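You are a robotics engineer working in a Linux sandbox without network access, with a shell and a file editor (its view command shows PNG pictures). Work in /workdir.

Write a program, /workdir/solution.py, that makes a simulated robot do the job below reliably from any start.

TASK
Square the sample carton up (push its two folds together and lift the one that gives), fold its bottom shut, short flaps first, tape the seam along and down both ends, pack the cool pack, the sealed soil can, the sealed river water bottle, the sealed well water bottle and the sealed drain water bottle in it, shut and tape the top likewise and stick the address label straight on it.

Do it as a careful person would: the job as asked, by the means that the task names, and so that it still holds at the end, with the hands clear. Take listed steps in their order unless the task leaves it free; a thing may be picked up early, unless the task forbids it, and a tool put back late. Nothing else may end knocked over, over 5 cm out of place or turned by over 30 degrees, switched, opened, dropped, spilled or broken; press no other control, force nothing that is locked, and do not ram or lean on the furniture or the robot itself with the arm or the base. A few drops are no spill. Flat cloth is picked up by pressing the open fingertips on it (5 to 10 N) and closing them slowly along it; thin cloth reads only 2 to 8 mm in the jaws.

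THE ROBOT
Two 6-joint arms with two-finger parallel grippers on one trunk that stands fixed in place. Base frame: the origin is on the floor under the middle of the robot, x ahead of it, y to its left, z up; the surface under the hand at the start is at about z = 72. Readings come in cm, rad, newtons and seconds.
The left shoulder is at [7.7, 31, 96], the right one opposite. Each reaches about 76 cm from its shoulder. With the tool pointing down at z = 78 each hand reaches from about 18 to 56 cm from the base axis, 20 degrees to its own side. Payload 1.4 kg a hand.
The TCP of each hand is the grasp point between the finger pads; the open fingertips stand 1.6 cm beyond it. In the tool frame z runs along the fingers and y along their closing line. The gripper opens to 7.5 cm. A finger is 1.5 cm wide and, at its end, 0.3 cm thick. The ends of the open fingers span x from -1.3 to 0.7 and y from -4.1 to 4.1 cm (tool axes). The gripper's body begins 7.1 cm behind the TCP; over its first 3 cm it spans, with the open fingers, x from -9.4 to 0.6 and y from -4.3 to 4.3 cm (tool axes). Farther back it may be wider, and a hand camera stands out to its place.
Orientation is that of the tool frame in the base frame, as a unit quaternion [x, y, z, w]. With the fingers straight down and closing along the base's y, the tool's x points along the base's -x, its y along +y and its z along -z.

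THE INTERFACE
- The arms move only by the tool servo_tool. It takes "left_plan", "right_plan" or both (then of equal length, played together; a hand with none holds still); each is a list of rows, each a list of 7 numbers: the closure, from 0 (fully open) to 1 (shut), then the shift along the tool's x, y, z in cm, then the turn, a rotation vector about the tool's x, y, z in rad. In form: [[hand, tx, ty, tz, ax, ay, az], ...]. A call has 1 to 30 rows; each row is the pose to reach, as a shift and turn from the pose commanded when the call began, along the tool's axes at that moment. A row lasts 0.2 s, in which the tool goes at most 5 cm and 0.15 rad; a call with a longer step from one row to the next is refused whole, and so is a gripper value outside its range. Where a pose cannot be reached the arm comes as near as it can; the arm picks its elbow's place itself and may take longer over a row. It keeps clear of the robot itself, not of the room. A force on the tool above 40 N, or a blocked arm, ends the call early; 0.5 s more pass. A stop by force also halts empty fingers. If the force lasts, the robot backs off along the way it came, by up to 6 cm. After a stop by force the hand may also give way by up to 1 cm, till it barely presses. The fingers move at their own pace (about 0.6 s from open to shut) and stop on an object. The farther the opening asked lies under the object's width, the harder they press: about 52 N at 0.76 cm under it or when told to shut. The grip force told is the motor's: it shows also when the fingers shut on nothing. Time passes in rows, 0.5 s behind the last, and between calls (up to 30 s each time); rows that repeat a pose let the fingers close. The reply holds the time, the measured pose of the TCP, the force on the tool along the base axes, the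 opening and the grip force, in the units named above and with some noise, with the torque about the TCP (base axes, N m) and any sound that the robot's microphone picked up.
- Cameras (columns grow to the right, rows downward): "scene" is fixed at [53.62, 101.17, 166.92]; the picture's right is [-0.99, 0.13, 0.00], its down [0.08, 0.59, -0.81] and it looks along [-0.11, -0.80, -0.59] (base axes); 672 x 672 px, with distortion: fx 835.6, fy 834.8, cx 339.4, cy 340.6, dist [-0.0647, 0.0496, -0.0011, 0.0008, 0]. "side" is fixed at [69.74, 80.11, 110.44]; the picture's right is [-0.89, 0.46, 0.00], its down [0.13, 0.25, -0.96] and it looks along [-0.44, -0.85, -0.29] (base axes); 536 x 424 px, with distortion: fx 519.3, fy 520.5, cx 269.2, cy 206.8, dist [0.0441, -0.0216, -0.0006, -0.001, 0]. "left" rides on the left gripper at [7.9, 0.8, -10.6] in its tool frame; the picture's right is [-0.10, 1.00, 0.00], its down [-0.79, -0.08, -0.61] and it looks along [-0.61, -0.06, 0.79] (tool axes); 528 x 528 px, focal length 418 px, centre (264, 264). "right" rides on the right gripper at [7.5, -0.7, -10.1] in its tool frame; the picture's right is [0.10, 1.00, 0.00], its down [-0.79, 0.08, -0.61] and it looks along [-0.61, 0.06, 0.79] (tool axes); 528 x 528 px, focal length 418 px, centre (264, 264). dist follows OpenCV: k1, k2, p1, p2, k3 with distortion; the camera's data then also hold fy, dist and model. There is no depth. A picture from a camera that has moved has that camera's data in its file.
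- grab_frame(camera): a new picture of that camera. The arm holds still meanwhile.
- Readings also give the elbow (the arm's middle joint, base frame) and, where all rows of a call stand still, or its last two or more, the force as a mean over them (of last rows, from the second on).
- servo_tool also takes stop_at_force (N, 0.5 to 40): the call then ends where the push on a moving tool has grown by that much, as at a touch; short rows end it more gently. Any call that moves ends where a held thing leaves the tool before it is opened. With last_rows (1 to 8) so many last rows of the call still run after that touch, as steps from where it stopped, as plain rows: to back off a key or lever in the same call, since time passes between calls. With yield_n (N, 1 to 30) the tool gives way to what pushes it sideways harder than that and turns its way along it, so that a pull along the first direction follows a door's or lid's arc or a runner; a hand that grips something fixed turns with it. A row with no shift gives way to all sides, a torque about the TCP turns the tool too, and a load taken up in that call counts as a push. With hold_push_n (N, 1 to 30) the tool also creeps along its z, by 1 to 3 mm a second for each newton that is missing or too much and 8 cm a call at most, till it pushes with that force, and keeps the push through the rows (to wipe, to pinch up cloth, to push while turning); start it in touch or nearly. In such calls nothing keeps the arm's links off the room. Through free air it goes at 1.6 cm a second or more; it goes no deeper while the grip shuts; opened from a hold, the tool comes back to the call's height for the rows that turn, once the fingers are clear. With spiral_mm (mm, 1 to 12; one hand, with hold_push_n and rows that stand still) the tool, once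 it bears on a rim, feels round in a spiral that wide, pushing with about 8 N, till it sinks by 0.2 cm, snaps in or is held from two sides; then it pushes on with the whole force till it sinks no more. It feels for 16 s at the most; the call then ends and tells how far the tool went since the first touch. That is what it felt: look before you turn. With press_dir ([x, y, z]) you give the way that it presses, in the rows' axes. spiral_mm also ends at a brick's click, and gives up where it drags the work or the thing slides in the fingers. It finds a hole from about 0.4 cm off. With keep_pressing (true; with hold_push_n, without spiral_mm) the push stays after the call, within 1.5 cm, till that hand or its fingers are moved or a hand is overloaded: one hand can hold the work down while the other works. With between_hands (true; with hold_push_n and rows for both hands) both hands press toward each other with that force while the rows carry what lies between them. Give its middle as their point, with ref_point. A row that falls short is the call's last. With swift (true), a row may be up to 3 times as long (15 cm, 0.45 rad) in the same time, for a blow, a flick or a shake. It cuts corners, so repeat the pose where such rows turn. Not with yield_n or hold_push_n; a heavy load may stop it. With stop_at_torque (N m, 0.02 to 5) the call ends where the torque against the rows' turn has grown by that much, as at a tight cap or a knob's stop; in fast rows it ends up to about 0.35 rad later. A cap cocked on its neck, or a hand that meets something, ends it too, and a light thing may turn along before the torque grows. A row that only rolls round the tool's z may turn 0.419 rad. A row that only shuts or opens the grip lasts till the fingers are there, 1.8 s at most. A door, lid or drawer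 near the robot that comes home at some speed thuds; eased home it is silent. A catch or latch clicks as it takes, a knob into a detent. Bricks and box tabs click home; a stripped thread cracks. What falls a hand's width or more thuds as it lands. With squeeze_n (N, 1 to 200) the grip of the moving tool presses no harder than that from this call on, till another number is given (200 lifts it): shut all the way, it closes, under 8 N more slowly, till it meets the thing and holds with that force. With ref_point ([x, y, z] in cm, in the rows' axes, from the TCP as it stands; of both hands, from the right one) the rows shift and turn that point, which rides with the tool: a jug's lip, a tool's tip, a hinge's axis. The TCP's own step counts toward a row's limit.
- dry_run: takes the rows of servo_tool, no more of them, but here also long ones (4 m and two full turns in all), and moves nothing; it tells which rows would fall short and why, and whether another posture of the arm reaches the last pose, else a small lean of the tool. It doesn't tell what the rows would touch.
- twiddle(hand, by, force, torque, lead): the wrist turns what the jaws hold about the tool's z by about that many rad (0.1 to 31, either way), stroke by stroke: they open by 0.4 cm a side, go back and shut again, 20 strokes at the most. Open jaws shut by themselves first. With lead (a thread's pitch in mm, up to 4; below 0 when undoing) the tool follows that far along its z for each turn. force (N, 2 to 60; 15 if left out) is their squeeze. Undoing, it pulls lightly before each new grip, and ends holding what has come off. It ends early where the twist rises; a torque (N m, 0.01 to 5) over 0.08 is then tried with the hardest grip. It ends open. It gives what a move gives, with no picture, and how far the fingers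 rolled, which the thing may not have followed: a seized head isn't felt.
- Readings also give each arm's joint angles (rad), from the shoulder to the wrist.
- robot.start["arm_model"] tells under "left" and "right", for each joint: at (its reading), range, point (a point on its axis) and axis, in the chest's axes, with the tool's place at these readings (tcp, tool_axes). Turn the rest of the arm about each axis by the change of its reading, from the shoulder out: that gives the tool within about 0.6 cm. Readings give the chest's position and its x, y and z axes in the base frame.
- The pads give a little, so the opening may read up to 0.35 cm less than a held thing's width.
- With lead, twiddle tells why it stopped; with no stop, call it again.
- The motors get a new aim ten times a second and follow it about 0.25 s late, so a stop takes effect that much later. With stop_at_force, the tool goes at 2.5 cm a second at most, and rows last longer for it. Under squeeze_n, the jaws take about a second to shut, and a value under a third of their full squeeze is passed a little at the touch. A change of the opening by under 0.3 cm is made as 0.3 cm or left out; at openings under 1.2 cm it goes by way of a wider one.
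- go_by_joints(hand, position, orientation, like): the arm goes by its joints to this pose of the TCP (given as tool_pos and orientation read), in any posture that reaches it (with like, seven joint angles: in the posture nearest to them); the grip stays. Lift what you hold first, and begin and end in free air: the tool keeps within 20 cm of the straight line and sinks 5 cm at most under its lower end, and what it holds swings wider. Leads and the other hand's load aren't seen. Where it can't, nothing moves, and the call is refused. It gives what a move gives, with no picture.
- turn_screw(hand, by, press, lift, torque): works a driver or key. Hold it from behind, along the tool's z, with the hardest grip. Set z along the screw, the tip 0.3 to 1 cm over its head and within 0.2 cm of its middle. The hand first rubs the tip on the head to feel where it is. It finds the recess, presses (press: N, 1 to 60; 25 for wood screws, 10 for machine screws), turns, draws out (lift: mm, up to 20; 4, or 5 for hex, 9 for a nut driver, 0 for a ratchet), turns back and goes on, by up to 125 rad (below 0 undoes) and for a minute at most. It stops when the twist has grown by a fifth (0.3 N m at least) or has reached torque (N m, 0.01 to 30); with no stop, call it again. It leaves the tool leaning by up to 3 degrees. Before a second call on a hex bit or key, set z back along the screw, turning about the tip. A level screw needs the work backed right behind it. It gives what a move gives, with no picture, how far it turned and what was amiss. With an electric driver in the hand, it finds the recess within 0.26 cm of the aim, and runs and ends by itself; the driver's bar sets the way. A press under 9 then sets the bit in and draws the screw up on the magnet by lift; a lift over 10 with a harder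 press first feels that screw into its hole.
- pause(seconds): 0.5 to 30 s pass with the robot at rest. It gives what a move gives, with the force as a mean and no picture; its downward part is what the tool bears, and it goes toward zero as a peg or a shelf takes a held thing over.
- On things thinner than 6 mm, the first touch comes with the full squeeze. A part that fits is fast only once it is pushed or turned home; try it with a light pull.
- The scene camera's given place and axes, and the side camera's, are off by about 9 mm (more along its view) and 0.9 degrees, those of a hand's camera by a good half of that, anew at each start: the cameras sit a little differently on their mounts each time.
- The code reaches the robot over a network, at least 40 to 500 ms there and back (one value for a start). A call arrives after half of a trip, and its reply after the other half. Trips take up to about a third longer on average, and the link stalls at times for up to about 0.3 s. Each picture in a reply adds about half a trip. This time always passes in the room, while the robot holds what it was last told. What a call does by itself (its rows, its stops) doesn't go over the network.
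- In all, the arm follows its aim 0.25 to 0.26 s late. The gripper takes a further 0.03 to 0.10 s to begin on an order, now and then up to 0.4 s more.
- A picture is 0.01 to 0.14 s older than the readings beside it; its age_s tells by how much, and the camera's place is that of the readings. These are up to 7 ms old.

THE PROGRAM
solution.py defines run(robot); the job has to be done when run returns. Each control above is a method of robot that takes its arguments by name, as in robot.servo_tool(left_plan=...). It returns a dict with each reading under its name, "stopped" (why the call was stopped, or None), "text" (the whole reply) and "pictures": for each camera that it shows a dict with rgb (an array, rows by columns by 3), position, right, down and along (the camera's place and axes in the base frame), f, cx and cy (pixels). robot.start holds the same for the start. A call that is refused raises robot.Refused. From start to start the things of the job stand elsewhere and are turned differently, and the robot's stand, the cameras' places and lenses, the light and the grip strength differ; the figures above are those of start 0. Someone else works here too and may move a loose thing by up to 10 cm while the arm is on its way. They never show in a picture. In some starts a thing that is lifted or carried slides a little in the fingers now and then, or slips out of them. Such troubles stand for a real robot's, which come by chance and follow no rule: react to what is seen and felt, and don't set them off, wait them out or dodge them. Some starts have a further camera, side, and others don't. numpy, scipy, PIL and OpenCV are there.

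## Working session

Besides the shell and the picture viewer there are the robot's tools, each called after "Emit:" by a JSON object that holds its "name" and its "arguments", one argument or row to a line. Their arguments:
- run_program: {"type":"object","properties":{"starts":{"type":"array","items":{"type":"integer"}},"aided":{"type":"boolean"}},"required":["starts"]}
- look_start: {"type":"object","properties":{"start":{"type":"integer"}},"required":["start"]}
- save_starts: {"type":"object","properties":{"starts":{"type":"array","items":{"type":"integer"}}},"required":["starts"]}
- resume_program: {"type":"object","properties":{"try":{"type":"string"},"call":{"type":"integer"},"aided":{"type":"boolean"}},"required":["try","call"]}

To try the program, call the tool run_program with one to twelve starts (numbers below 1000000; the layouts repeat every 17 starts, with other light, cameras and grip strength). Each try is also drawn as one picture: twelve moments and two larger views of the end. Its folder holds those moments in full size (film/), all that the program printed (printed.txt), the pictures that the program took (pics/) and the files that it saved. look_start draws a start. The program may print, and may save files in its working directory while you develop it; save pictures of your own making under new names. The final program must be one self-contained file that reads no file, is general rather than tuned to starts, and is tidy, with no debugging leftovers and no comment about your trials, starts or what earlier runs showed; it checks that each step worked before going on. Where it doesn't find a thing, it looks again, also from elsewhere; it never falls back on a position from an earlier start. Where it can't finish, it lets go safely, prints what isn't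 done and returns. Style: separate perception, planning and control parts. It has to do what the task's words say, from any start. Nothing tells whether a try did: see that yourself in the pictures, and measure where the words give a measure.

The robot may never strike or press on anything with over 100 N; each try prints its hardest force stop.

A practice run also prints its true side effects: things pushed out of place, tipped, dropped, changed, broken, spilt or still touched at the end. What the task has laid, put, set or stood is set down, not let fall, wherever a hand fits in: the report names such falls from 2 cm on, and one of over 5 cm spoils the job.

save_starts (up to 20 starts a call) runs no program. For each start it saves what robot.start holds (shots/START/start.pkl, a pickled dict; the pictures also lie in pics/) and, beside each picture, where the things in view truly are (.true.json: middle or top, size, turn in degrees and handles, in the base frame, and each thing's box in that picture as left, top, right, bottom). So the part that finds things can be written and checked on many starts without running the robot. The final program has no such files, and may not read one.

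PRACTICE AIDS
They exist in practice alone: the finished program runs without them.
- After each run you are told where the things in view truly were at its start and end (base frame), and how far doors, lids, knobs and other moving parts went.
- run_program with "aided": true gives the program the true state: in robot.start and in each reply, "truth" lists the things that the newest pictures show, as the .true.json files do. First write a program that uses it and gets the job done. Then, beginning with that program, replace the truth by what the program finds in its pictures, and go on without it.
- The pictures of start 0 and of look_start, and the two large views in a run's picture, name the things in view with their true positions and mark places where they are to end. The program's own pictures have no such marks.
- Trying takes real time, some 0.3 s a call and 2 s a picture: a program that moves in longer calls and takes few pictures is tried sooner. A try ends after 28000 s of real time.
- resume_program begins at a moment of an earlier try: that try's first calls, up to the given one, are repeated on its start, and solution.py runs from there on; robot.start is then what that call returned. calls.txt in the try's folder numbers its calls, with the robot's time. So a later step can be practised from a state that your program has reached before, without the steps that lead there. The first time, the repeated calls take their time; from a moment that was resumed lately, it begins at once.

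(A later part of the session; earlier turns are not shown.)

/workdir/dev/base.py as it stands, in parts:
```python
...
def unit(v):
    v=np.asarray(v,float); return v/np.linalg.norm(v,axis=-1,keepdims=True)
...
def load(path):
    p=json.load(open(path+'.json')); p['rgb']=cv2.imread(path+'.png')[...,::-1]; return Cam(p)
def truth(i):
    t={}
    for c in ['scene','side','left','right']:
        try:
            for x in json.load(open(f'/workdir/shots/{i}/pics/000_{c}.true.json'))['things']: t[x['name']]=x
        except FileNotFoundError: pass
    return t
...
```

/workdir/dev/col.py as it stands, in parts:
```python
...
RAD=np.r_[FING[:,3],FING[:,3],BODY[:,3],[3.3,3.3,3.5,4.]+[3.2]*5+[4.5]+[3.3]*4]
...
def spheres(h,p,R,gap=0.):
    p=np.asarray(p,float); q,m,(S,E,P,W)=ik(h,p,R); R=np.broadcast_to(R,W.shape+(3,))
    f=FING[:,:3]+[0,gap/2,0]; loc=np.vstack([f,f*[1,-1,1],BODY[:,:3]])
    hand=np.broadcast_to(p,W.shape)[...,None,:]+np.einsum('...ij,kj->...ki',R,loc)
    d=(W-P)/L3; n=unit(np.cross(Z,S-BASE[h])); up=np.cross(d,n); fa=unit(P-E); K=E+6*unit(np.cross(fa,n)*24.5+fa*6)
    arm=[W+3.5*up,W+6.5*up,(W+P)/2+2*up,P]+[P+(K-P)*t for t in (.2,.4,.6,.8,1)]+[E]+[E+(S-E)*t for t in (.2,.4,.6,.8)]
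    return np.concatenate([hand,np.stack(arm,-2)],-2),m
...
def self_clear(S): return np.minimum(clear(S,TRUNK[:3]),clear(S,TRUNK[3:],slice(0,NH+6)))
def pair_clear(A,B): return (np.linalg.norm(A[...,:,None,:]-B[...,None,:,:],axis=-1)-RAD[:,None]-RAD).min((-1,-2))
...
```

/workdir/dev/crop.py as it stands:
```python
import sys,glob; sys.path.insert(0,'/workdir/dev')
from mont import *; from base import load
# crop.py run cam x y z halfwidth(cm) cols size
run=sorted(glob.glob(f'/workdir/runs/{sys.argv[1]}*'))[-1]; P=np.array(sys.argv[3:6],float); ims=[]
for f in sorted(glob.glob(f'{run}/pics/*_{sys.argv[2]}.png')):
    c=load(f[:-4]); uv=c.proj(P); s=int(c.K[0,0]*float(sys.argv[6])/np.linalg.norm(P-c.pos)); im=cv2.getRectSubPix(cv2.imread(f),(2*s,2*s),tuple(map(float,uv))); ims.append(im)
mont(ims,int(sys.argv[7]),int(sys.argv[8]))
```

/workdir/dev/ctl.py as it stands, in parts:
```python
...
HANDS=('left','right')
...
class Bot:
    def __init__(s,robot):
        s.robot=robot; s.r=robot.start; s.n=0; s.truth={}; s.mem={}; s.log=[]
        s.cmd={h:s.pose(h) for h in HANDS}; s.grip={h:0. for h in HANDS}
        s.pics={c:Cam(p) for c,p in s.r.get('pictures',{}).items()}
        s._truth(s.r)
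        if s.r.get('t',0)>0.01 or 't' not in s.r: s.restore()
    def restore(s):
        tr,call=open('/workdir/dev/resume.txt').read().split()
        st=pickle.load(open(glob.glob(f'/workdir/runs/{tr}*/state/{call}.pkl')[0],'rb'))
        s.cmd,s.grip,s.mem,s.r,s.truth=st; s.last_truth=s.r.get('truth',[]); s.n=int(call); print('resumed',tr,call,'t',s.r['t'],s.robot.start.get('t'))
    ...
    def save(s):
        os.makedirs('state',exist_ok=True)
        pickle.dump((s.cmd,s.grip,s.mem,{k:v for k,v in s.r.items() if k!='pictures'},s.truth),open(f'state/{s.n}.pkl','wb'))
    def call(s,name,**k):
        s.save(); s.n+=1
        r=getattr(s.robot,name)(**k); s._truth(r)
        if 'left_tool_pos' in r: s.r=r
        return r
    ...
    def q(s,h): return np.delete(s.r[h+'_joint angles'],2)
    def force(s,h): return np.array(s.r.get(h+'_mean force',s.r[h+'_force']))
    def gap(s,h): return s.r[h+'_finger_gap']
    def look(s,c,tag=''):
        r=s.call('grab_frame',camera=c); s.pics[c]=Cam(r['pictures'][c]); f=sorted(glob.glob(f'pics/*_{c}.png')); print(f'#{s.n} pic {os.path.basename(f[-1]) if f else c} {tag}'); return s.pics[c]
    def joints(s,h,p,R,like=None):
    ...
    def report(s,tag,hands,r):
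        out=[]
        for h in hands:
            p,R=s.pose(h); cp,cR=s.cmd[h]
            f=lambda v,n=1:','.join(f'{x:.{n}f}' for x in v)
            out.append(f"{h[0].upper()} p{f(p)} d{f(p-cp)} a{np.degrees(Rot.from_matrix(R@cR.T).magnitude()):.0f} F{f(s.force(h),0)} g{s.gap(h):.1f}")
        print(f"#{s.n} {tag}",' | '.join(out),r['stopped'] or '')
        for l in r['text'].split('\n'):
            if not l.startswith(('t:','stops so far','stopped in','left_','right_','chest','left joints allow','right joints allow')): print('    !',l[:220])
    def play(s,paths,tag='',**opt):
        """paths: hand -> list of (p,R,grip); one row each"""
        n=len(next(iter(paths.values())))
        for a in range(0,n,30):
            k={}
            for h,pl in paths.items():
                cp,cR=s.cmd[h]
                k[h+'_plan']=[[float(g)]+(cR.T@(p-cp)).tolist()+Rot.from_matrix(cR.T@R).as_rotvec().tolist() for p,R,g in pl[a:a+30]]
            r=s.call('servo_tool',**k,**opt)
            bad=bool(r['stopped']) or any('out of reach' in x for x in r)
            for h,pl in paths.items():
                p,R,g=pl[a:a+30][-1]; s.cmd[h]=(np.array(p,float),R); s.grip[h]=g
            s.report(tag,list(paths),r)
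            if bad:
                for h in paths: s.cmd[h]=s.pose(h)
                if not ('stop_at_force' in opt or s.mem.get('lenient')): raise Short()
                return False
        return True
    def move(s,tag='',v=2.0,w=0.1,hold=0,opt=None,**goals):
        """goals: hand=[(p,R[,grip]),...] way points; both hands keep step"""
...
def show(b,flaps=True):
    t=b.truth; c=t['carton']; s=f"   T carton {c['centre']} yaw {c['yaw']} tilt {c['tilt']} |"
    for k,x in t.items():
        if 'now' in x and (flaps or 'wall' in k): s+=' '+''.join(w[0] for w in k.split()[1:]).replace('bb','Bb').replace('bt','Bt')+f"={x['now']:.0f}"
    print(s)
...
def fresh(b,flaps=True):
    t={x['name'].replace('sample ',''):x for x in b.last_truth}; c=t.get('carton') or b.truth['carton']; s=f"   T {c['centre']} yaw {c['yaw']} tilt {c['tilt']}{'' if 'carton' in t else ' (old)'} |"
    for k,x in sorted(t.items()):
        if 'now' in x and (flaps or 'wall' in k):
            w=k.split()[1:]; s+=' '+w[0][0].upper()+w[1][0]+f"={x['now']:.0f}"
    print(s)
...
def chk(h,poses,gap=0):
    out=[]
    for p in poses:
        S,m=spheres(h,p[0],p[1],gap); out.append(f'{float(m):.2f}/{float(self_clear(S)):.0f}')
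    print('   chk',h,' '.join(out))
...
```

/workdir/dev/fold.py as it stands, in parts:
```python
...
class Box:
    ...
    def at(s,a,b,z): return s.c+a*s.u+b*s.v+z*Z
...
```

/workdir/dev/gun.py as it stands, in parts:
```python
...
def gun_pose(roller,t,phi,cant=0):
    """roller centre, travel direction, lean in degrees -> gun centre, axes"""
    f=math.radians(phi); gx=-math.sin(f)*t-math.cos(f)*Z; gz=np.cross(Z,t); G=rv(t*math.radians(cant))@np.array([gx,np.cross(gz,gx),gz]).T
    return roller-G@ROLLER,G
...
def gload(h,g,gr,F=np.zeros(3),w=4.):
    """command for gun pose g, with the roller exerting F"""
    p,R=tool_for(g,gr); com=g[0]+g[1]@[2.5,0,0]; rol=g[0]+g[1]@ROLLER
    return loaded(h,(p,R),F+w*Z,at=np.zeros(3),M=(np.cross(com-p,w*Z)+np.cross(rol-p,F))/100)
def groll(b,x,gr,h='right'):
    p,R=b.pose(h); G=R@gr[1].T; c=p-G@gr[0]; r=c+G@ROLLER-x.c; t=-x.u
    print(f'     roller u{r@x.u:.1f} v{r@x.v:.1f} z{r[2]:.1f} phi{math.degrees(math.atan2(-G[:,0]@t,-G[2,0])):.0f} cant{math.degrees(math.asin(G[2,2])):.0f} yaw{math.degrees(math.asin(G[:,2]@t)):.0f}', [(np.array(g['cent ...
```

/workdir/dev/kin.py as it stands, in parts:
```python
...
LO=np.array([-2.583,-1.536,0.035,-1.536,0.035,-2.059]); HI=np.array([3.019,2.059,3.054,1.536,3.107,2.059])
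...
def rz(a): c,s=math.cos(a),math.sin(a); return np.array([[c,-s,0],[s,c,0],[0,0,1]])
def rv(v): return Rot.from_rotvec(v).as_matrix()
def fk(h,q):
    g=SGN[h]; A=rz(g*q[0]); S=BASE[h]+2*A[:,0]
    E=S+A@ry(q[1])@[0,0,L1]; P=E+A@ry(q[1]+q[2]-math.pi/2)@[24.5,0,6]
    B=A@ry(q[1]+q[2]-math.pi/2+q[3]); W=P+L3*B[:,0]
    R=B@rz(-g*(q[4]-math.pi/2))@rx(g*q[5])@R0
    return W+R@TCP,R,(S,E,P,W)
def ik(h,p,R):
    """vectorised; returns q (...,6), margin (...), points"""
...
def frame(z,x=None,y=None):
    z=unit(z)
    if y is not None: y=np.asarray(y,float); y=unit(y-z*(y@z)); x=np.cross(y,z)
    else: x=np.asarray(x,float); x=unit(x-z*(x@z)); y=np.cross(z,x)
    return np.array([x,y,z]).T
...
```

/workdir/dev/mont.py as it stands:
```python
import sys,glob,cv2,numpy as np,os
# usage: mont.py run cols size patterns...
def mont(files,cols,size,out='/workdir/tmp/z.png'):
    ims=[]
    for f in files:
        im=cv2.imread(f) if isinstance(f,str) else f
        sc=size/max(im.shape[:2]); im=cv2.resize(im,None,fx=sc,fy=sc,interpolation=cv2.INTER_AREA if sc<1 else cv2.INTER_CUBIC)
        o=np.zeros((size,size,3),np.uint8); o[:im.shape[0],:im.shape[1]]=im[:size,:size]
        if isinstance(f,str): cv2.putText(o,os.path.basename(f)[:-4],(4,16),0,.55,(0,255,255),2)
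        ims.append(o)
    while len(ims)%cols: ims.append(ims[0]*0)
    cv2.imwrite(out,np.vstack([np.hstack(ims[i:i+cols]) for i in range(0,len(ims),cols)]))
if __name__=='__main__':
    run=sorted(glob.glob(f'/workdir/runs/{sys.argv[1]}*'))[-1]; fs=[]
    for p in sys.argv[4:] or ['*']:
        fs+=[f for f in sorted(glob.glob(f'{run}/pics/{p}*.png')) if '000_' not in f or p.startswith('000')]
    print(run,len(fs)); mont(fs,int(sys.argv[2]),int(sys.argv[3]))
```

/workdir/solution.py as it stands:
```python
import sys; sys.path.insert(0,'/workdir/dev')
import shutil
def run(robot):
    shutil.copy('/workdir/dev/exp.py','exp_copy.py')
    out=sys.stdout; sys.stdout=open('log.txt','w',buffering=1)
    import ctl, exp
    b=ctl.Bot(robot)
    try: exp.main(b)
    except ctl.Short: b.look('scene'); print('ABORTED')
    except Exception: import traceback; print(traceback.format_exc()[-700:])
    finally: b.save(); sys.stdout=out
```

View /workdir/tmp/z.png

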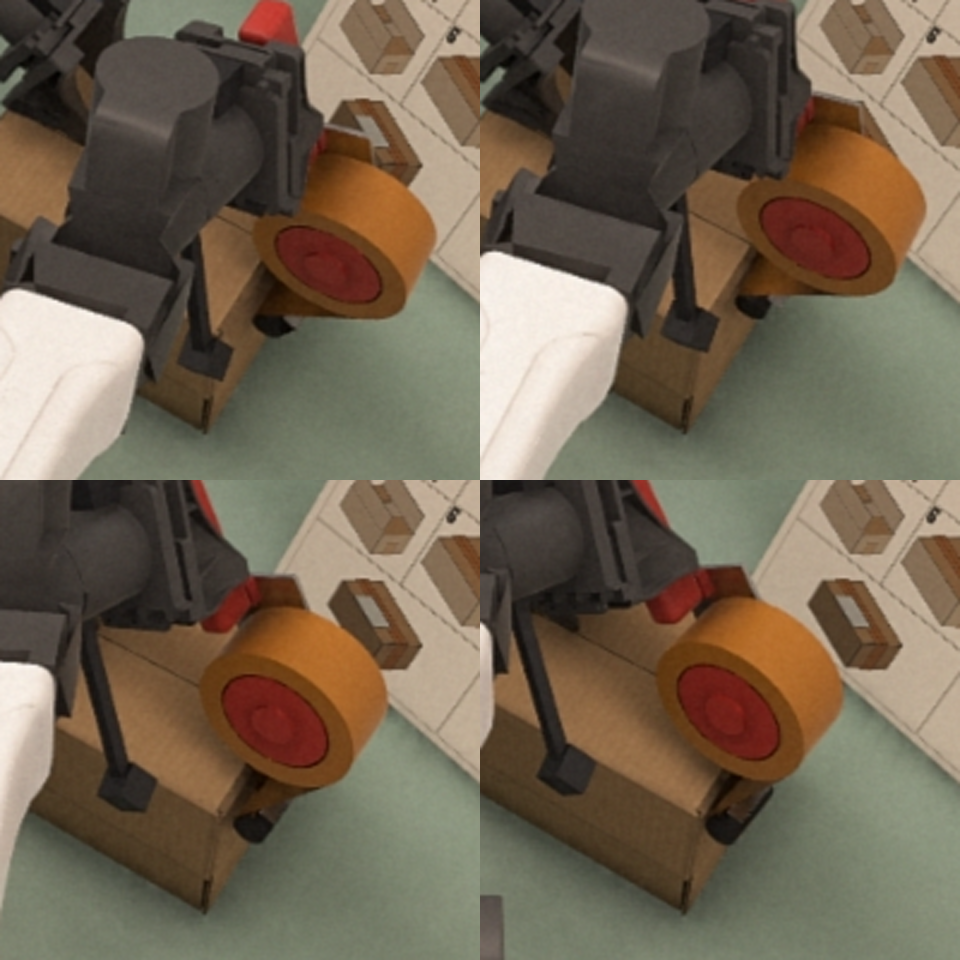

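```bash
cd /workdir; cat > tmp/fitf.py <<'E'
import sys; sys.path.insert(0,'/workdir/dev')
from fold import *
rows=[]
for run in sorted(glob.glob('/workdir/runs/0*')):
    fs={int(os.path.basename(f)[:-4]):f for f in glob.glob(run+'/state/*.pkl')}
    for n in sorted(fs):
        if n-1 not in fs: continue
        a=pickle.load(open(fs[n-1],'rb')); b=pickle.load(open(fs[n],'rb'))
        if 'gr' in b[2]: continue
        for h in HANDS:
            if np.allclose(a[0][h][0],b[0][h][0],atol=.3): continue
            qc=ik(h,*b[0][h])[0]; qm=np.delete(b[3][h+'_joint angles'],2); q0=np.delete(a[3][h+'_joint angles'],2)
            p=np.array(b[3][h+'_tool_pos']); 
            if np.linalg.norm(p-b[0][h][0])>1.3 or b[3]['stopped'] or np.linalg.norm(b[3][h+'_force'])>3.5: continue
            qi=ik(h,p,Rot.from_quat(b[3][h+'_orientation']).as_matrix())[0]
            rows.append((h=='right',*(qc-qi),*(qm-q0),*qm,*(qi-qm)))
r=np.array(rows); print(len(r))
np.set_printoptions(precision=2)
for k in (0,1):
  s=r[r[:,0]==k]
  for i in range(6):
    e=np.degrees(s[:,1+i]); d=np.degrees(s[:,7+i])
    print(k,i,'pos',np.percentile(e[d>2],[10,30,50,70,90]),'neg',np.percentile(e[d<-2],[10,30,50,70,90]),'ik-meas',np.degrees(s[:,19+i]).std().round(2))
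E
python3 tmp/fitf.py
```

```text
190
0 0 pos [0.04 0.17 0.32 0.42 0.68] neg [-0.47 -0.35 -0.24 -0.07  0.  ] ik-meas 0.04
0 1 pos [-0.44  0.43  0.57  0.69  0.94] neg [-0.74 -0.63 -0.47 -0.32  0.28] ik-meas 0.06
0 2 pos [0.11 0.25 0.38 0.53 0.88] neg [-1.22 -0.77 -0.56 -0.5   0.03] ik-meas 0.07
0 3 pos [-0.26  0.13  0.27  0.55  1.  ] neg [-1.28 -0.91 -0.35 -0.15  0.11] ik-meas 0.08
0 4 pos [-0.45  0.21  0.36  0.66  0.91] neg [-0.78 -0.66 -0.62 -0.49 -0.01] ik-meas 0.06
0 5 pos [0.02 0.25 0.46 0.7  1.02] neg [-0.88 -0.45 -0.3  -0.08  0.1 ] ik-meas 0.06
1 0 pos [-0.2   0.07  0.22  0.4   0.78] neg [-0.47 -0.38 -0.2  -0.14  0.01] ik-meas 0.04
1 1 pos [0.16 0.51 0.8  1.17 1.75] neg [-1.19 -0.64 -0.48 -0.31  0.47] ik-meas 0.14
1 2 pos [-1.1  -0.11  0.3   0.46  0.66] neg [-2.39 -1.47 -0.91 -0.53 -0.15] ik-meas 0.27
1 3 pos [0.17 0.54 0.82 1.45 2.72] neg [-0.73 -0.49 -0.27 -0.05  1.  ] ik-meas 0.17
1 4 pos [-1.84 -0.48  0.42  0.55  0.77] neg [-0.83 -0.66 -0.51 -0.36  0.03] ik-meas 0.07
1 5 pos [0.23 0.48 0.72 0.86 1.15] neg [-0.73 -0.45 -0.32 -0.17  0.01] ik-meas 0.06
```

```bash
cd /workdir; cat > dev/exp.py <<'E'
from gun import *
from fold import *
def main(b):
    x=b.mem['box']; u,v=x.u,x.v; H=x.H; gr=b.mem['gr']; t=-u
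    T=lambda a,z,phi,F=np.zeros(3): gload('right',gun_pose(x.at(a,0,z-.7),t,phi),gr,F)
    def go(*ps,pic=0,v=.5):
        b.move(right=list(ps),v=v,hold=2); groll(b,x,gr); fresh(b)
        if pic: b.look('scene')
    go(T(15,13.5,15),v=1); go(T(12.8,13.5,15),T(12.8,13.5,15,4*t))
    go(T(12.8,17.5,15,3*t+5*Z))
    go(T(12.8,19.5,15,3*t+5*Z),pic=1)
    go(T(12,19.5,15,4*t+2*Z),T(10.5,19.5,15,4*t-2*Z),pic=1)
    go(T(9,19.5,15,4*t-6*Z),T(5,19.5,15,4*t-6*Z),pic=1)
    go(T(3,19.5,15,4*t-6*Z),pic=1)
E

```

```text
(no output)
```

Emit:
{"name": "resume_program", "arguments": {
  "try": "037_start7",
  "call": 155,
  "aided": true
}}

```text
start 7: the program ran to its end; ended at 299 s after 11 calls; force stops 0; side effects: pk carton back bottom is still touched; pk carton front bottom is still touched; pk gun is still touched; picture: runs/039_start7/film.png
truly, at the start (base frame, cm): sample carton middle [36.3, 14.1, 72.2], turned -70.0 degrees; cool pack middle [31.0, 35.9, 73.2], turned -28.0 degrees; sample carton inside top [32.1, 12.6, 80.3], turned -70.0 degrees; sealed soil can middle [43.6, 46.7, 73.6], turned -84.0 degrees; sealed river water bottle middle [56.0, 19.3, 75.8], turned 133.0 degrees; sealed well water bottle middle [48.2, 33.5, 75.8], turned 167.0 degrees; sealed drain water bottle middle [55.4, 54.7, 75.8], turned 44.0 degrees; address label middle [58.8, 42.0, 79.5], turned -82.0 degrees; red tape gun middle [44.2, -27.6, 74.9], turned 10.0 degrees; sample carton right bottom flap middle [34.6, -7.2, 72.5], turned to -0.0 degrees (shut 90.0, open 0.0); sample carton back bottom flap middle [33.1, -4.0, 73.1], turned to 0.0 degrees (shut 90.0, open 0.0); sample carton right wall middle [42.9, -4.3, 72.5], turned to 2.0 degrees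 (shut 90.0, open 0.0); sample carton back wall middle [41.7, -1.0, 73.1], turned to 178.0 degrees (shut 90.0, open 0.0)
truly, at the end (base frame, cm): sample carton middle [33.4, -6.2, 85.1], turned -73.0 degrees; cool pack middle [31.0, 35.9, 73.2], turned -28.0 degrees; sample carton inside top [41.2, -3.8, 89.6], turned -73.0 degrees; sealed soil can middle [43.6, 46.7, 73.6], turned -84.0 degrees; sealed river water bottle middle [56.0, 19.3, 75.8], turned 133.0 degrees; sealed well water bottle middle [48.2, 33.5, 75.8], turned 167.0 degrees; sealed drain water bottle middle [55.4, 54.7, 75.8], turned 44.0 degrees; address label middle [58.8, 42.0, 79.5], turned -82.0 degrees; sample carton left bottom flap middle [38.9, 3.5, 89.8], turned to 90.0 degrees (shut 90.0, open 0.0); sample carton back bottom flap middle [45.1, -2.5, 90.2], turned to 90.3 degrees (shut 90.0, open 0.0); red tape gun middle [41.5, -4.8, 106.4], turned -45.0 degrees; sample carton front bottom flap middle [37.3, -5.0, 90.2], turned to 90.3 degrees (shut 90.0, open 0.0); sample carton left wall middle [37.7, 7.4, 85.1], turned to 89.9 degrees (shut 90.0, open 0.0); sample carton back wall middle [49.0, -1.3, 85.1], turned to 90.1 degrees (shut 90.0, open 0.0); sample carton right bottom flap middle [43.5, -11.0, 89.8], turned to 90.0 degrees (shut 90.0, open 0.0); sample carton left top flap middle [37.7, 7.5, 76.4], turned to -1.1 degrees (shut 90.0, open 0.0)
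truly, parts that move: sample carton right bottom flap turns from 90 (shut) to 0 (open) degrees: -0 at the start, -0 to 90 on the way, 90 at the end; sample carton back bottom flap turns from 90 (shut) to 0 (open) degrees: 0 at the start, 0 to 90.3 on the way, 90.3 at the end; sample carton right wall turns from 90 (shut) to 0 (open) degrees: 2 at the start, 2 to 2 on the way, 2 at the end; sample carton back wall turns from 90 (shut) to 0 (open) degrees: 178 at the start, 90.1 to 178 on the way, 90.1 at the end; sample carton left bottom flap turns from 90 (shut) to 0 (open) degrees: 90 at the start, 90 to 90 on the way, 90 at the end; sample carton front bottom flap turns from 90 (shut) to 0 (open) degrees: 89.6 at the start, 89.6 to 90.3 on the way, 90.3 at the end; sample carton left wall turns from 90 (shut) to 0 (open) degrees: 89.9 at the start, 89.9 to 89.9 on the way, 89.9 at the end; sample carton left top flap turns from 90 (shut) to 0 (open) degrees: -1.1 at the start, -1.1 to -1.1 on the way, -1.1 at the end
```

```bash
cd /workdir; dev/lg | grep -v pic; python3 dev/crop.py 0 scene 44 -12 90 17 2 420
```

```text
/workdir/runs/039_start7
resumed 037 155 t 274.1 274.8
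#156  R p45.8,-16.4,104.5 d-1.0,-0.3,-3.4 a7 F0,-1,-2 g2.2 
     roller u15.3 v-0.2 z13.1 phi15 cant0 yaw0 [array([-0.3, -0.1,  0.7])] []
   T [33.4, -6.2, 85.1] yaw -73.0 tilt 90 | Bb=90 Bw=90 Fb=90 Lb=90 Lt=-1 Lw=90 Rb=90
#157  R p45.0,-14.2,104.0 d-0.5,-3.0,-4.4 a12 F0,-5,-4 g2.2 
     roller u12.6 v-0.5 z12.6 phi15 cant0 yaw-0 [array([-0.3, -0.3,  0.7])] []
   T [33.4, -6.2, 85.1] yaw -73.0 tilt 90 | Bb=90 Bw=90 Fb=90 Lb=90 Lt=-1 Lw=90 Rb=90
#158  R p45.6,-12.2,111.8 d-0.2,-0.1,-5.2 a9 F-0,-0,-6 g2.2 
    ! heard: rip
     roller u9.4 v3.6 z20.3 phi10 cant-8 yaw-2 [array([-0.5,  0. ,  0.7])] []
   T [33.4, -6.2, 85.1] yaw -73.0 tilt 90 | Bb=90 Bw=90 Fb=90 Lb=90 Lt=-1 Lw=90 Rb=90
#159  R p45.7,-12.1,113.9 d0.1,0.0,-5.1 a9 F-0,-1,-6 g2.2 
     roller u9.4 v3.7 z22.5 phi10 cant-8 yaw-2 [array([-0.4,  0.1,  0.8])] []
   T [33.4, -6.2, 85.1] yaw -73.0 tilt 90 | Bb=90 Bw=90 Fb=90 Lb=90 Lt=-1 Lw=90 Rb=90
#161  R p43.8,-9.6,110.6 d-0.5,-0.5,-2.1 a4 F-1,-1,-3 g2.2 
     roller u5.9 v0.3 z19.1 phi9 cant-1 yaw-4 [array([-0.4,  0.1,  0.7])] []
   T [33.4, -6.2, 85.1] yaw -73.0 tilt 90 | Bb=90 Bw=90 Fb=90 Lb=90 Lt=-1 Lw=90 Rb=90
#163  R p42.2,-4.3,110.5 d0.2,-0.3,0.9 a2 F-1,-2,-1 g2.2 
    ! heard: snap, rip, rip
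     roller u0.4 v0.4 z19.0 phi8 cant-1 yaw-4 [array([-0.4,  0.2,  0.7])] []
   T [33.4, -6.2, 85.1] yaw -73.0 tilt 90 | Bb=90 Bw=90 Fb=90 Lb=90 Lt=-1 Lw=90 Rb=90
#165  R p41.5,-2.6,110.5 d0.1,-0.5,0.8 a2 F-1,-3,-0 g2.2 
    ! heard: rip
     roller u-1.5 v0.4 z19.0 phi8 cant-1 yaw-4 [array([-0.4,  0.2,  0.6])] []
   T [33.4, -6.2, 85.1] yaw -73.0 tilt 90 | Bb=90 Bw=90 Fb=90 Lb=90 Lt=-1 Lw=90 Rb=90
```

View /workdir/tmp/z.png

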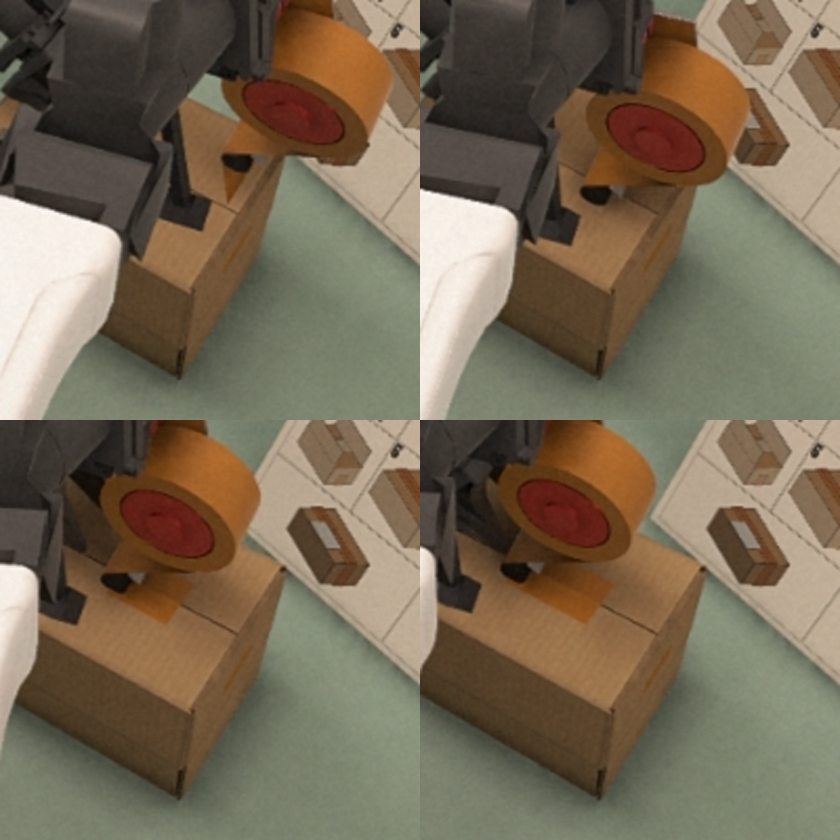

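```bash
cd /workdir
cat > dev/arm.py <<'E'
from col import *
import os, glob, time
np.set_printoptions(precision=2,suppress=True,linewidth=200)
HANDS=('left','right'); rad=math.radians; O=np.zeros(3); TIP=np.array([0.1,0,1.6])
KJ=np.array([80,80,80,10,10,10.]); STICK=np.radians([.3,.55,.5,.35,.5,.45])
class Short(Exception): pass
def D(a): return np.array([math.cos(rad(a)),math.sin(rad(a)),0])
def ang(v): return math.degrees(math.atan2(v[1],v[0]))
def wrap(a): return (a+180)%360-180
def rotvec(R): return Rot.from_matrix(R).as_rotvec()
def aim(head,psi,roll=0): return frame(D(head)*math.cos(rad(psi))-Z*math.sin(rad(psi)),y=D(head+90))@rz(rad(roll))
def jac(h,q):
    p,R,_=fk(h,q); J=np.zeros((6,6))
    for i in range(6):
        d=np.zeros(6); d[i]=1e-5; p2,R2,_=fk(h,q+d); E=R2@R.T; J[:3,i]=(p2-p)/1e-3; J[3:,i]=np.array([E[2,1],E[0,2],E[1,0]])/1e-5
    return J
class Goal:
    """TCP pose, finger gap (None: as it is) and the wrench exerted there"""
    def __init__(s,p,R,gap=None,W=np.zeros(6)): s.p=np.array(p,float); s.R=R; s.gap=gap; s.W=W
    def shift(s,d): return Goal(s.p+d,s.R,s.gap,s.W)
    def jaws(s,gap): return Goal(s.p,s.R,gap,s.W)
    def slack(s): return Goal(s.p,s.R,s.gap)
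    def push(s,F,M=O,at=TIP): return Goal(s.p,s.R,s.gap,np.r_[F,np.cross(s.R@at/100,F)+M])
    def back(s,d): return s.shift(-d*s.R[:,2])
def tip(pt,R,gap=None,off=TIP): return Goal(np.asarray(pt,float)-R@off,R,gap)
class Bot:
    def __init__(s,robot):
        s.robot=robot; s.r=robot.start; s.n=0; s.truth={}; s.mem={}; s.heard=[]
        s.cmd={h:s.pose(h) for h in HANDS}; s.goal={h:Goal(*s.pose(h),7.5) for h in HANDS}
        s.slip={h:np.zeros(6) for h in HANDS}; s.load={h:(0,O) for h in HANDS}; s.bias={h:np.zeros(6) for h in HANDS}
        s.pics={c:Cam(p) for c,p in s.r.get('pictures',{}).items()}
        s._truth(s.r)
        if s.r.get('t',0)>0.01 or 't' not in s.r: s.restore()
    KEEP=('cmd','goal','slip','load','bias','mem','truth')
    def restore(s):
        tr,call=open('/workdir/dev/resume.txt').read().split()
        st=pickle.load(open(glob.glob(f'/workdir/runs/{tr}*/state/{call}.pkl')[0],'rb')); s.n=int(call)
        if isinstance(st,dict): s.__dict__.update(st)
        else:
            s.cmd,g,s.mem,s.r,s.truth=st; s.goal={h:Goal(*s.cmd[h],7.5*(1-g[h])) for h in HANDS}
        s.last_truth=s.r.get('truth',[]); print('resumed',tr,call,'t',s.r['t'],s.robot.start.get('t'))
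    def _truth(s,r):
        if 'truth' in r: s.last_truth=r['truth']
        for x in r.get('truth',[]): s.truth[x['name'].replace('sample ','').replace('sealed ','')]=x
    def save(s):
        os.makedirs('state',exist_ok=True)
        pickle.dump({**{k:getattr(s,k) for k in s.KEEP},'r':{k:v for k,v in s.r.items() if k!='pictures'}},open(f'state/{s.n}.pkl','wb'))
    def call(s,name,**k):
        s.save(); s.n+=1
        r=getattr(s.robot,name)(**k); s._truth(r)
        if 'left_tool_pos' in r: s.r=r
        return r
    def pose(s,h): return np.array(s.r[h+'_tool_pos']),Rot.from_quat(s.r[h+'_orientation']).as_matrix()
    def point(s,h,off=TIP): p,R=s.pose(h); return p+R@off
    def force(s,h): return np.array(s.r.get(h+'_mean force',s.r[h+'_force']))
    def gap(s,h): return s.r[h+'_finger_gap']
    def look(s,c,tag=''):
        r=s.call('grab_frame',camera=c); s.pics[c]=Cam(r['pictures'][c]); print(f'#{s.n} pic {c} {tag}'); return s.pics[c]
    def report(s,tag,hands,r):
        out=[]
        for h in hands:
            p,R=s.pose(h); g=s.goal[h]; f=lambda v,n=1:','.join(f'{x:.{n}f}' for x in v)
            out.append(f"{h[0].upper()} p{f(p,0)} e{f(p-g.p)} a{np.degrees(np.linalg.norm(rotvec(R@g.R.T))):.0f} F{f(s.force(h),0)} g{s.gap(h):.1f}")
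        x=[l[:150] for l in r['text'].split('\n') if not l.startswith(('t:','stops so far','stopped in','left_','right_','chest','left joints allow','right joints allow'))]
        print(f"#{s.n} {tag}",' | '.join(out),r['stopped'] or '',*x)
    def command(s,h,g,last):
        """the pose to ask for so that the soft arm rests at g; last: the joint angles of the goal before"""
        q=ik(h,g.p,g.R)[0]; w,com=s.load[h]; W=g.W+np.r_[w*Z,np.cross(g.R@com/100,w*Z)]
        s.slip[h]=np.clip(s.slip[h]+(q-last)/rad(.4),-1,1)
        qc=q+(jac(h,q).T@W/KJ if W.any() else 0)+STICK*s.slip[h]+s.bias[h]
        return fk(h,np.clip(qc,LO+.01,HI-.01))[:2],q
    def play(s,paths,tag='',**opt):
        """paths: hand -> goals, one a row"""
        rows={h:[] for h in paths}; q={h:ik(h,s.goal[h].p,s.goal[h].R)[0] for h in paths}; cur={h:s.cmd[h] for h in paths}
        for i in range(len(next(iter(paths.values())))):
            nx={}
            for h in paths: nx[h],q[h]=s.command(h,paths[h][i],q[h])
            d={h:rotvec(cur[h][1].T@nx[h][1]) for h in paths}
            n=max(1,*(math.ceil(max(np.linalg.norm(nx[h][0]-cur[h][0])/4.5,np.linalg.norm(d[h])/.14)) for h in paths))
            for h in paths: rows[h]+=[(cur[h][0]+(nx[h][0]-cur[h][0])*j/n,cur[h][1]@rv(d[h]*j/n),paths[h][i]) for j in range(1,n+1)]
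            cur=nx
        for a in range(0,len(rows[h]),30):
            k={}
            for h,pl in rows.items():
                cp,cR=s.cmd[h]
                k[h+'_plan']=[[float(np.clip(1-g.gap/7.5,0,1))]+(cR.T@(p-cp)).tolist()+rotvec(cR.T@R).tolist() for p,R,g in pl[a:a+30]]
            r=s.call('servo_tool',**k,**opt)
            for h,pl in rows.items(): p,R,s.goal[h]=pl[a:a+30][-1]; s.cmd[h]=(p,R)
            s.report(tag,list(paths),r)
            if r['stopped'] or any('out of reach' in x for x in r):
                for h in paths: s.cmd[h]=s.pose(h); s.goal[h]=Goal(*s.pose(h),s.goal[h].gap)
                if not ('stop_at_force' in opt or s.mem.get('lenient')): raise Short()
                return False
        return True
    def move(s,tag='',v=2.0,w=0.12,df=3.,hold=1,opt=None,**goals):
        """goals: hand=[way points]; both hands keep step"""
        goals={h:(g if isinstance(g,list) else [g]) for h,g in goals.items()}
        cur={h:s.goal[h] for h in goals}; paths={h:[] for h in goals}
        for i in range(max(map(len,goals.values()))):
            nx={}; n=1
            for h,g in goals.items():
                t=g[min(i,len(g)-1)]; c=cur[h]; nx[h]=t if t.gap is not None else t.jaws(c.gap)
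                n=max(n,math.ceil(max(np.linalg.norm(t.p-c.p)/v,np.linalg.norm(rotvec(c.R.T@t.R))/w,np.linalg.norm(t.W[:3]-c.W[:3])/df)-1e-6))
            for h in goals:
                a,b=cur[h],nx[h]; d=rotvec(a.R.T@b.R)
                paths[h]+=[Goal(a.p+(b.p-a.p)*t,a.R@rv(d*t),a.gap+(b.gap-a.gap)*t,a.W+(b.W-a.W)*t) for t in np.arange(1,n+1)/n]
            cur=nx
        for h in goals: paths[h]+=[paths[h][-1]]*hold
        return s.play(paths,tag,**(opt or {}))
    def swing(s,tag='',hold=1,step=.11,**goals):
        """straight in joint space"""
        qs={h:(ik(h,s.goal[h].p,s.goal[h].R)[0],ik(h,g.p,g.R)[0]) for h,g in goals.items()}
        n=max(1,*(math.ceil(np.abs(b-a).max()/step) for a,b in qs.values())); paths={}
        for h,(a,b) in qs.items():
            g=goals[h]; paths[h]=[Goal(*fk(h,a+(b-a)*min(1,j/n))[:2],s.goal[h].gap if g.gap is None else g.gap) for j in range(1,n+1+hold)]
        return s.play(paths,tag)
    def jaws(s,h,gap,hold=2,**opt): return s.play({h:[s.goal[h].jaws(gap)]*(1+hold)},'grip',**opt)
    def trim(s,*hands):
        """in free air: learn the arm's sag from where it has come to rest"""
        for h in hands: s.bias[h]=s.bias[h]+ik(h,s.goal[h].p,s.goal[h].R)[0]-ik(h,*s.pose(h))[0]
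def things(b): return {x['name'].replace('sample ','').replace('sealed ',''):x for x in b.last_truth}
def fresh(b,flaps=True):
    t=things(b); c=t.get('carton') or b.truth['carton']; s=f"   T {c['centre']} yaw {c['yaw']:.0f} tilt {c['tilt']}{'' if 'carton' in t else ' (old)'} |"
    for k,x in sorted(t.items()):
        if 'now' in x and (flaps or 'wall' in k):
            w=k.split()[1:]; s+=' '+w[0][0].upper()+w[1][0]+f"={x['now']:.0f}"
    print(s)
def tube(b):
    t={k:np.array(x['centre']) for k,x in things(b).items() if 'centre' in x}
    f,k,l,r=(t.get('carton'+n) for n in ('',' back wall',' left wall',' right wall'))
    c=(f+k)/2 if f is not None and k is not None else (l+r)/2
    a=(r-c if r is not None else c-l); s=(k-c if k is not None else c-f)
    return c,unit(a),unit(s)
def chk(h,goals,gap=0):
    out=[]
    for g in goals:
        S,m=spheres(h,g.p,g.R,gap); out.append(f'{float(m):.2f}/{float(self_clear(S)):.0f}')
    print('   chk',h,' '.join(out))
class Box:
    def __init__(s,c,yaw,H): s.c=np.array([c[0],c[1],72.]); s.yaw=yaw; s.u=D(yaw); s.v=D(yaw+90); s.H=H
    def at(s,a,b,z): return s.c+a*s.u+b*s.v+z*Z
    def of(s,p): d=p-s.c; return np.array([d@s.u,d@s.v,d[2]])
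def box_truth(b,H):
    c,a,s=tube(b); y=ang(a); y=(y+180)%180-180; x=Box(c,y,H); print('   box',x.c[:2],round(y,1),'shear',round((ang(s)-ang(a))%180)); return x
ROLLER=np.array([14.15,-5.05,0])
def gun_pose(roller,t,phi,cant=0):
    f=rad(phi); gx=-math.sin(f)*t-math.cos(f)*Z; gz=np.cross(Z,t); G=rv(t*rad(cant))@np.array([gx,np.cross(gz,gx),gz]).T
    return roller-G@ROLLER,G
def gun_goal(gr,roller,t,phi,F=O):
    c,G=gun_pose(roller,t,phi); return Goal(c+G@gr[0],G@gr[1]).push(F,at=gr[1].T@(ROLLER-gr[0]))
def groll(b,x,gr,h='right'):
    p,R=b.pose(h); G=R@gr[1].T; c=p-G@gr[0]; r=x.of(c+G@ROLLER); t=-x.u
    print(f'     roller {r.round(1)} phi{math.degrees(math.atan2(-G[:,0]@t,-G[2,0])):.0f} cant{math.degrees(math.asin(G[2,2])):.0f} yaw{math.degrees(math.asin(G[:,2]@t)):.0f}', *[(np.array(g['centre'])-c).round(1) for g in b.last_truth if 'gun' in g['name']])
    return r
E
sed -i 's/import ctl, exp/import arm as ctl, exp/' solution.py
cat > dev/dry.py <<'E'
"""offline check of exp.main with an ideal robot"""
import sys; sys.path.insert(0,'/workdir/dev')
from arm import *
import arm, exp
class Fake:
    def __init__(s):
        tr,call=open('/workdir/dev/resume.txt').read().split()
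        if call=='0': s.start=pickle.load(open(f'/workdir/shots/{tr}/start.pkl','rb')); s.start['truth']=list(truth(int(tr)).values())
        else:
            st=pickle.load(open(glob.glob(f'/workdir/runs/{tr}*/state/{call}.pkl')[0],'rb')); r,t=(st['r'],st['truth']) if isinstance(st,dict) else st[3:]; s.start=dict(r); s.start['truth']=list(t.values())
        s.r=dict(s.start)
    def __getattr__(s,n): return lambda **k:{**{k:v for k,v in s.r.items() if 'out of reach' not in k},'stopped':None,'text':''}
play=Bot.play
def checked(s,paths,tag='',**opt):
    n=len(next(iter(paths.values()))); S={}; o={}
    for h in HANDS:
        gs=paths.get(h,[s.goal[h]]*n); X=[spheres(h,g.p,g.R,g.gap) for g in gs]; S[h]=np.array([x[0] for x in X])
        if h in paths: o[h[0]+'ik']=min(x[1] for x in X)*10; o[h[0]+'self']=self_clear(S[h]).min(); o[h[0]+'tab']=(S[h][...,2]-RAD).min()-71
        s.robot.r[h+'_tool_pos']=gs[-1].p; s.robot.r[h+'_orientation']=Rot.from_matrix(gs[-1].R).as_quat(); s.robot.r[h+'_finger_gap']=gs[-1].gap
    o['pair']=pair_clear(S['left'],S['right']).min(); w={k:round(float(v),1) for k,v in o.items() if v<1}
    if w: print(f'  WARN #{s.n+1} {tag}',w)
    return play(s,paths,tag,**opt)
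Bot.play=checked; Bot.save=lambda s:0; Bot.report=lambda *a:0; Bot.look=lambda s,c,tag='':s.call('grab_frame') and None
exp.fresh=arm.fresh=lambda *a,**k:0
exp.main(Bot(Fake())); print('dry done')
E
cat > dev/exp.py <<'E'
from arm import *
def main(b):
    x=Box(b.mem['box'].c,b.mem['box'].yaw,18.1); b.mem['box']=x; u,v=x.u,x.v; H=x.H; gr=b.mem['gr']; t=-u
    b.load['right']=(4.,gr[1].T@([2.5,0,0]-gr[0])); b.goal['right']=Goal(*b.pose('right'),0)
    L=b.pose('left'); b.goal['left']=Goal(*L,4.2).push(-15*Z,at=TIP+[0,2.1,0])
    T=lambda a,z,phi,F=O: gun_goal(gr,x.at(a,0,z-.7),t,phi,F)
    def go(*ps,pic=0,v=.4):
        b.move(right=list(ps),v=v,df=1.5,hold=2); groll(b,x,gr)
        if pic: b.look('scene')
    go(T(15,12.5,10),v=1); go(T(15,13.5,10)); go(T(12.6,13.5,10),T(12.6,13.5,10,4*t))
    for z in (15,16.5,17.5,18.3,19): go(T(12.6,z,10,4*t),pic=z in(16.5,18.3,19))
    go(T(9,19.5,10,-5*Z),pic=1)
    go(T(3,19.5,10,-5*Z),pic=1)
E
python3 dev/dry.py | grep -v "^     "
```

```text
resumed 037 155 t 274.1 274.1
dry done
```

Emit:
{"name": "resume_program", "arguments": {
  "try": "037_start7",
  "call": 155,
  "aided": true
}}

```text
start 7: the program ran to its end; ended at 298 s after 15 calls; force stops 0; side effects: pk carton back bottom is still touched; pk carton front bottom is still touched; pk gun is still touched; picture: runs/040_start7/film.png
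truly, at the start (base frame, cm): sample carton middle [36.3, 14.1, 72.2], turned -70.0 degrees; cool pack middle [31.0, 35.9, 73.2], turned -28.0 degrees; sample carton inside top [32.1, 12.6, 80.3], turned -70.0 degrees; sealed soil can middle [43.6, 46.7, 73.6], turned -84.0 degrees; sealed river water bottle middle [56.0, 19.3, 75.8], turned 133.0 degrees; sealed well water bottle middle [48.2, 33.5, 75.8], turned 167.0 degrees; sealed drain water bottle middle [55.4, 54.7, 75.8], turned 44.0 degrees; address label middle [58.8, 42.0, 79.5], turned -82.0 degrees; red tape gun middle [44.2, -27.6, 74.9], turned 10.0 degrees; sample carton right bottom flap middle [34.6, -7.2, 72.5], turned to -0.0 degrees (shut 90.0, open 0.0); sample carton back bottom flap middle [33.1, -4.0, 73.1], turned to 0.0 degrees (shut 90.0, open 0.0); sample carton right wall middle [42.9, -4.3, 72.5], turned to 2.0 degrees (shut 90.0, open 0.0); sample carton back wall middle [41.7, -1.0, 73.1], turned to 178.0 degrees (shut 90.0, open 0.0)
truly, at the end (base frame, cm): sample carton middle [33.4, -6.2, 85.1], turned -73.0 degrees; cool pack middle [31.0, 35.9, 73.2], turned -28.0 degrees; sample carton inside top [41.2, -3.7, 89.6], turned -73.0 degrees; sealed soil can middle [43.6, 46.7, 73.6], turned -84.0 degrees; sealed river water bottle middle [56.0, 19.3, 75.8], turned 133.0 degrees; sealed well water bottle middle [48.2, 33.5, 75.8], turned 167.0 degrees; sealed drain water bottle middle [55.4, 54.7, 75.8], turned 44.0 degrees; address label middle [58.8, 42.0, 79.5], turned -82.0 degrees; sample carton left bottom flap middle [38.9, 3.5, 89.8], turned to 90.0 degrees (shut 90.0, open 0.0); sample carton back bottom flap middle [45.1, -2.5, 90.2], turned to 90.3 degrees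 (shut 90.0, open 0.0); red tape gun middle [42.8, -9.3, 106.5], turned -58.0 degrees; sample carton front bottom flap middle [37.3, -5.0, 90.2], turned to 89.6 degrees (shut 90.0, open 0.0); sample carton left wall middle [37.7, 7.4, 85.1], turned to 89.9 degrees (shut 90.0, open 0.0); sample carton back wall middle [49.0, -1.3, 85.1], turned to 90.1 degrees (shut 90.0, open 0.0); sample carton right bottom flap middle [43.5, -11.0, 89.8], turned to 90.0 degrees (shut 90.0, open 0.0); sample carton left top flap middle [37.7, 7.5, 76.4], turned to -1.1 degrees (shut 90.0, open 0.0)
truly, parts that move: sample carton right bottom flap turns from 90 (shut) to 0 (open) degrees: -0 at the start, -0 to 90 on the way, 90 at the end; sample carton back bottom flap turns from 90 (shut) to 0 (open) degrees: 0 at the start, 0 to 90.3 on the way, 90.3 at the end; sample carton right wall turns from 90 (shut) to 0 (open) degrees: 2 at the start, 2 to 2 on the way, 2 at the end; sample carton back wall turns from 90 (shut) to 0 (open) degrees: 178 at the start, 90.1 to 178 on the way, 90.1 at the end; sample carton left bottom flap turns from 90 (shut) to 0 (open) degrees: 90 at the start, 90 to 90 on the way, 90 at the end; sample carton front bottom flap turns from 90 (shut) to 0 (open) degrees: 89.6 at the start, 89.6 to 89.6 on the way, 89.6 at the end; sample carton left wall turns from 90 (shut) to 0 (open) degrees: 89.9 at the start, 89.9 to 89.9 on the way, 89.9 at the end; sample carton left top flap turns from 90 (shut) to 0 (open) degrees: -1.1 at the start, -1.1 to -1.1 on the way, -1.1 at the end
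```

```bash
cd /workdir; dev/lg | grep -v pic; python3 dev/crop.py 0 scene 44 -12 88 13 3 360
```

```text
/workdir/runs/040_start7
resumed 037 155 t 274.1 274.8
#156  R p46,-18,103 e-0.2,-0.1,-0.4 a1 F-1,0,-3 g2.2 
     roller [14.9 -0.5 11.4] phi10 cant1 yaw-0 [-0.4  0.1  0.7]
#157  R p46,-18,104 e-0.1,-0.1,-0.4 a1 F-0,0,-6 g2.2 
     roller [14.8 -0.3 12.4] phi9 cant1 yaw-0 [-0.4  0.1  0.6]
#158  R p46,-16,104 e-0.2,-0.0,-0.3 a1 F0,-5,-4 g2.2 
     roller [12.5 -0.5 12.5] phi10 cant1 yaw0 [-0.3 -0.3  0.7]
#159  R p46,-16,105 e-0.1,0.0,-0.8 a1 F2,-4,-6 g2.2  heard: rip
     roller [12.5 -0.5 13.5] phi10 cant1 yaw0 [-0.3 -0.3  0.6]
#160  R p46,-16,107 e-0.2,-0.0,-0.8 a1 F1,-4,-6 g2.2  heard: rip
     roller [12.5 -0.6 15. ] phi10 cant1 yaw0 [-0.3 -0.2  0.6]
#162  R p46,-16,108 e-0.2,-0.0,-0.8 a1 F1,-4,-7 g2.2  heard: rip
     roller [12.5 -0.5 16. ] phi10 cant1 yaw0 [-0.3 -0.2  0.6]
#163  R p46,-16,108 e-0.2,0.0,-0.8 a1 F1,-4,-7 g2.2 
     roller [12.4 -0.5 16.8] phi10 cant1 yaw0 [-0.3 -0.2  0.6]
#165  R p45,-15,110 e-0.4,0.5,0.4 a2 F1,-3,-5 g2.2  heard: rip
     roller [11.5 -0.  18.7] phi9 cant-1 yaw-0 [-0.4 -0.2  0.6]
#167  R p45,-12,110 e0.1,0.2,0.2 a1 F-1,-1,-0 g2.2  heard: rip
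     roller [ 8.4  0.2 19. ] phi9 cant-0 yaw0 [-0.4  0.1  0.8]
#169  R p43,-7,111 e0.2,-0.4,0.3 a1 F-1,-2,-0 g2.2  heard: rip, rip
     roller [ 3.8  0.3 19.1] phi11 cant-1 yaw1 [-0.4  0.2  0.6]
```

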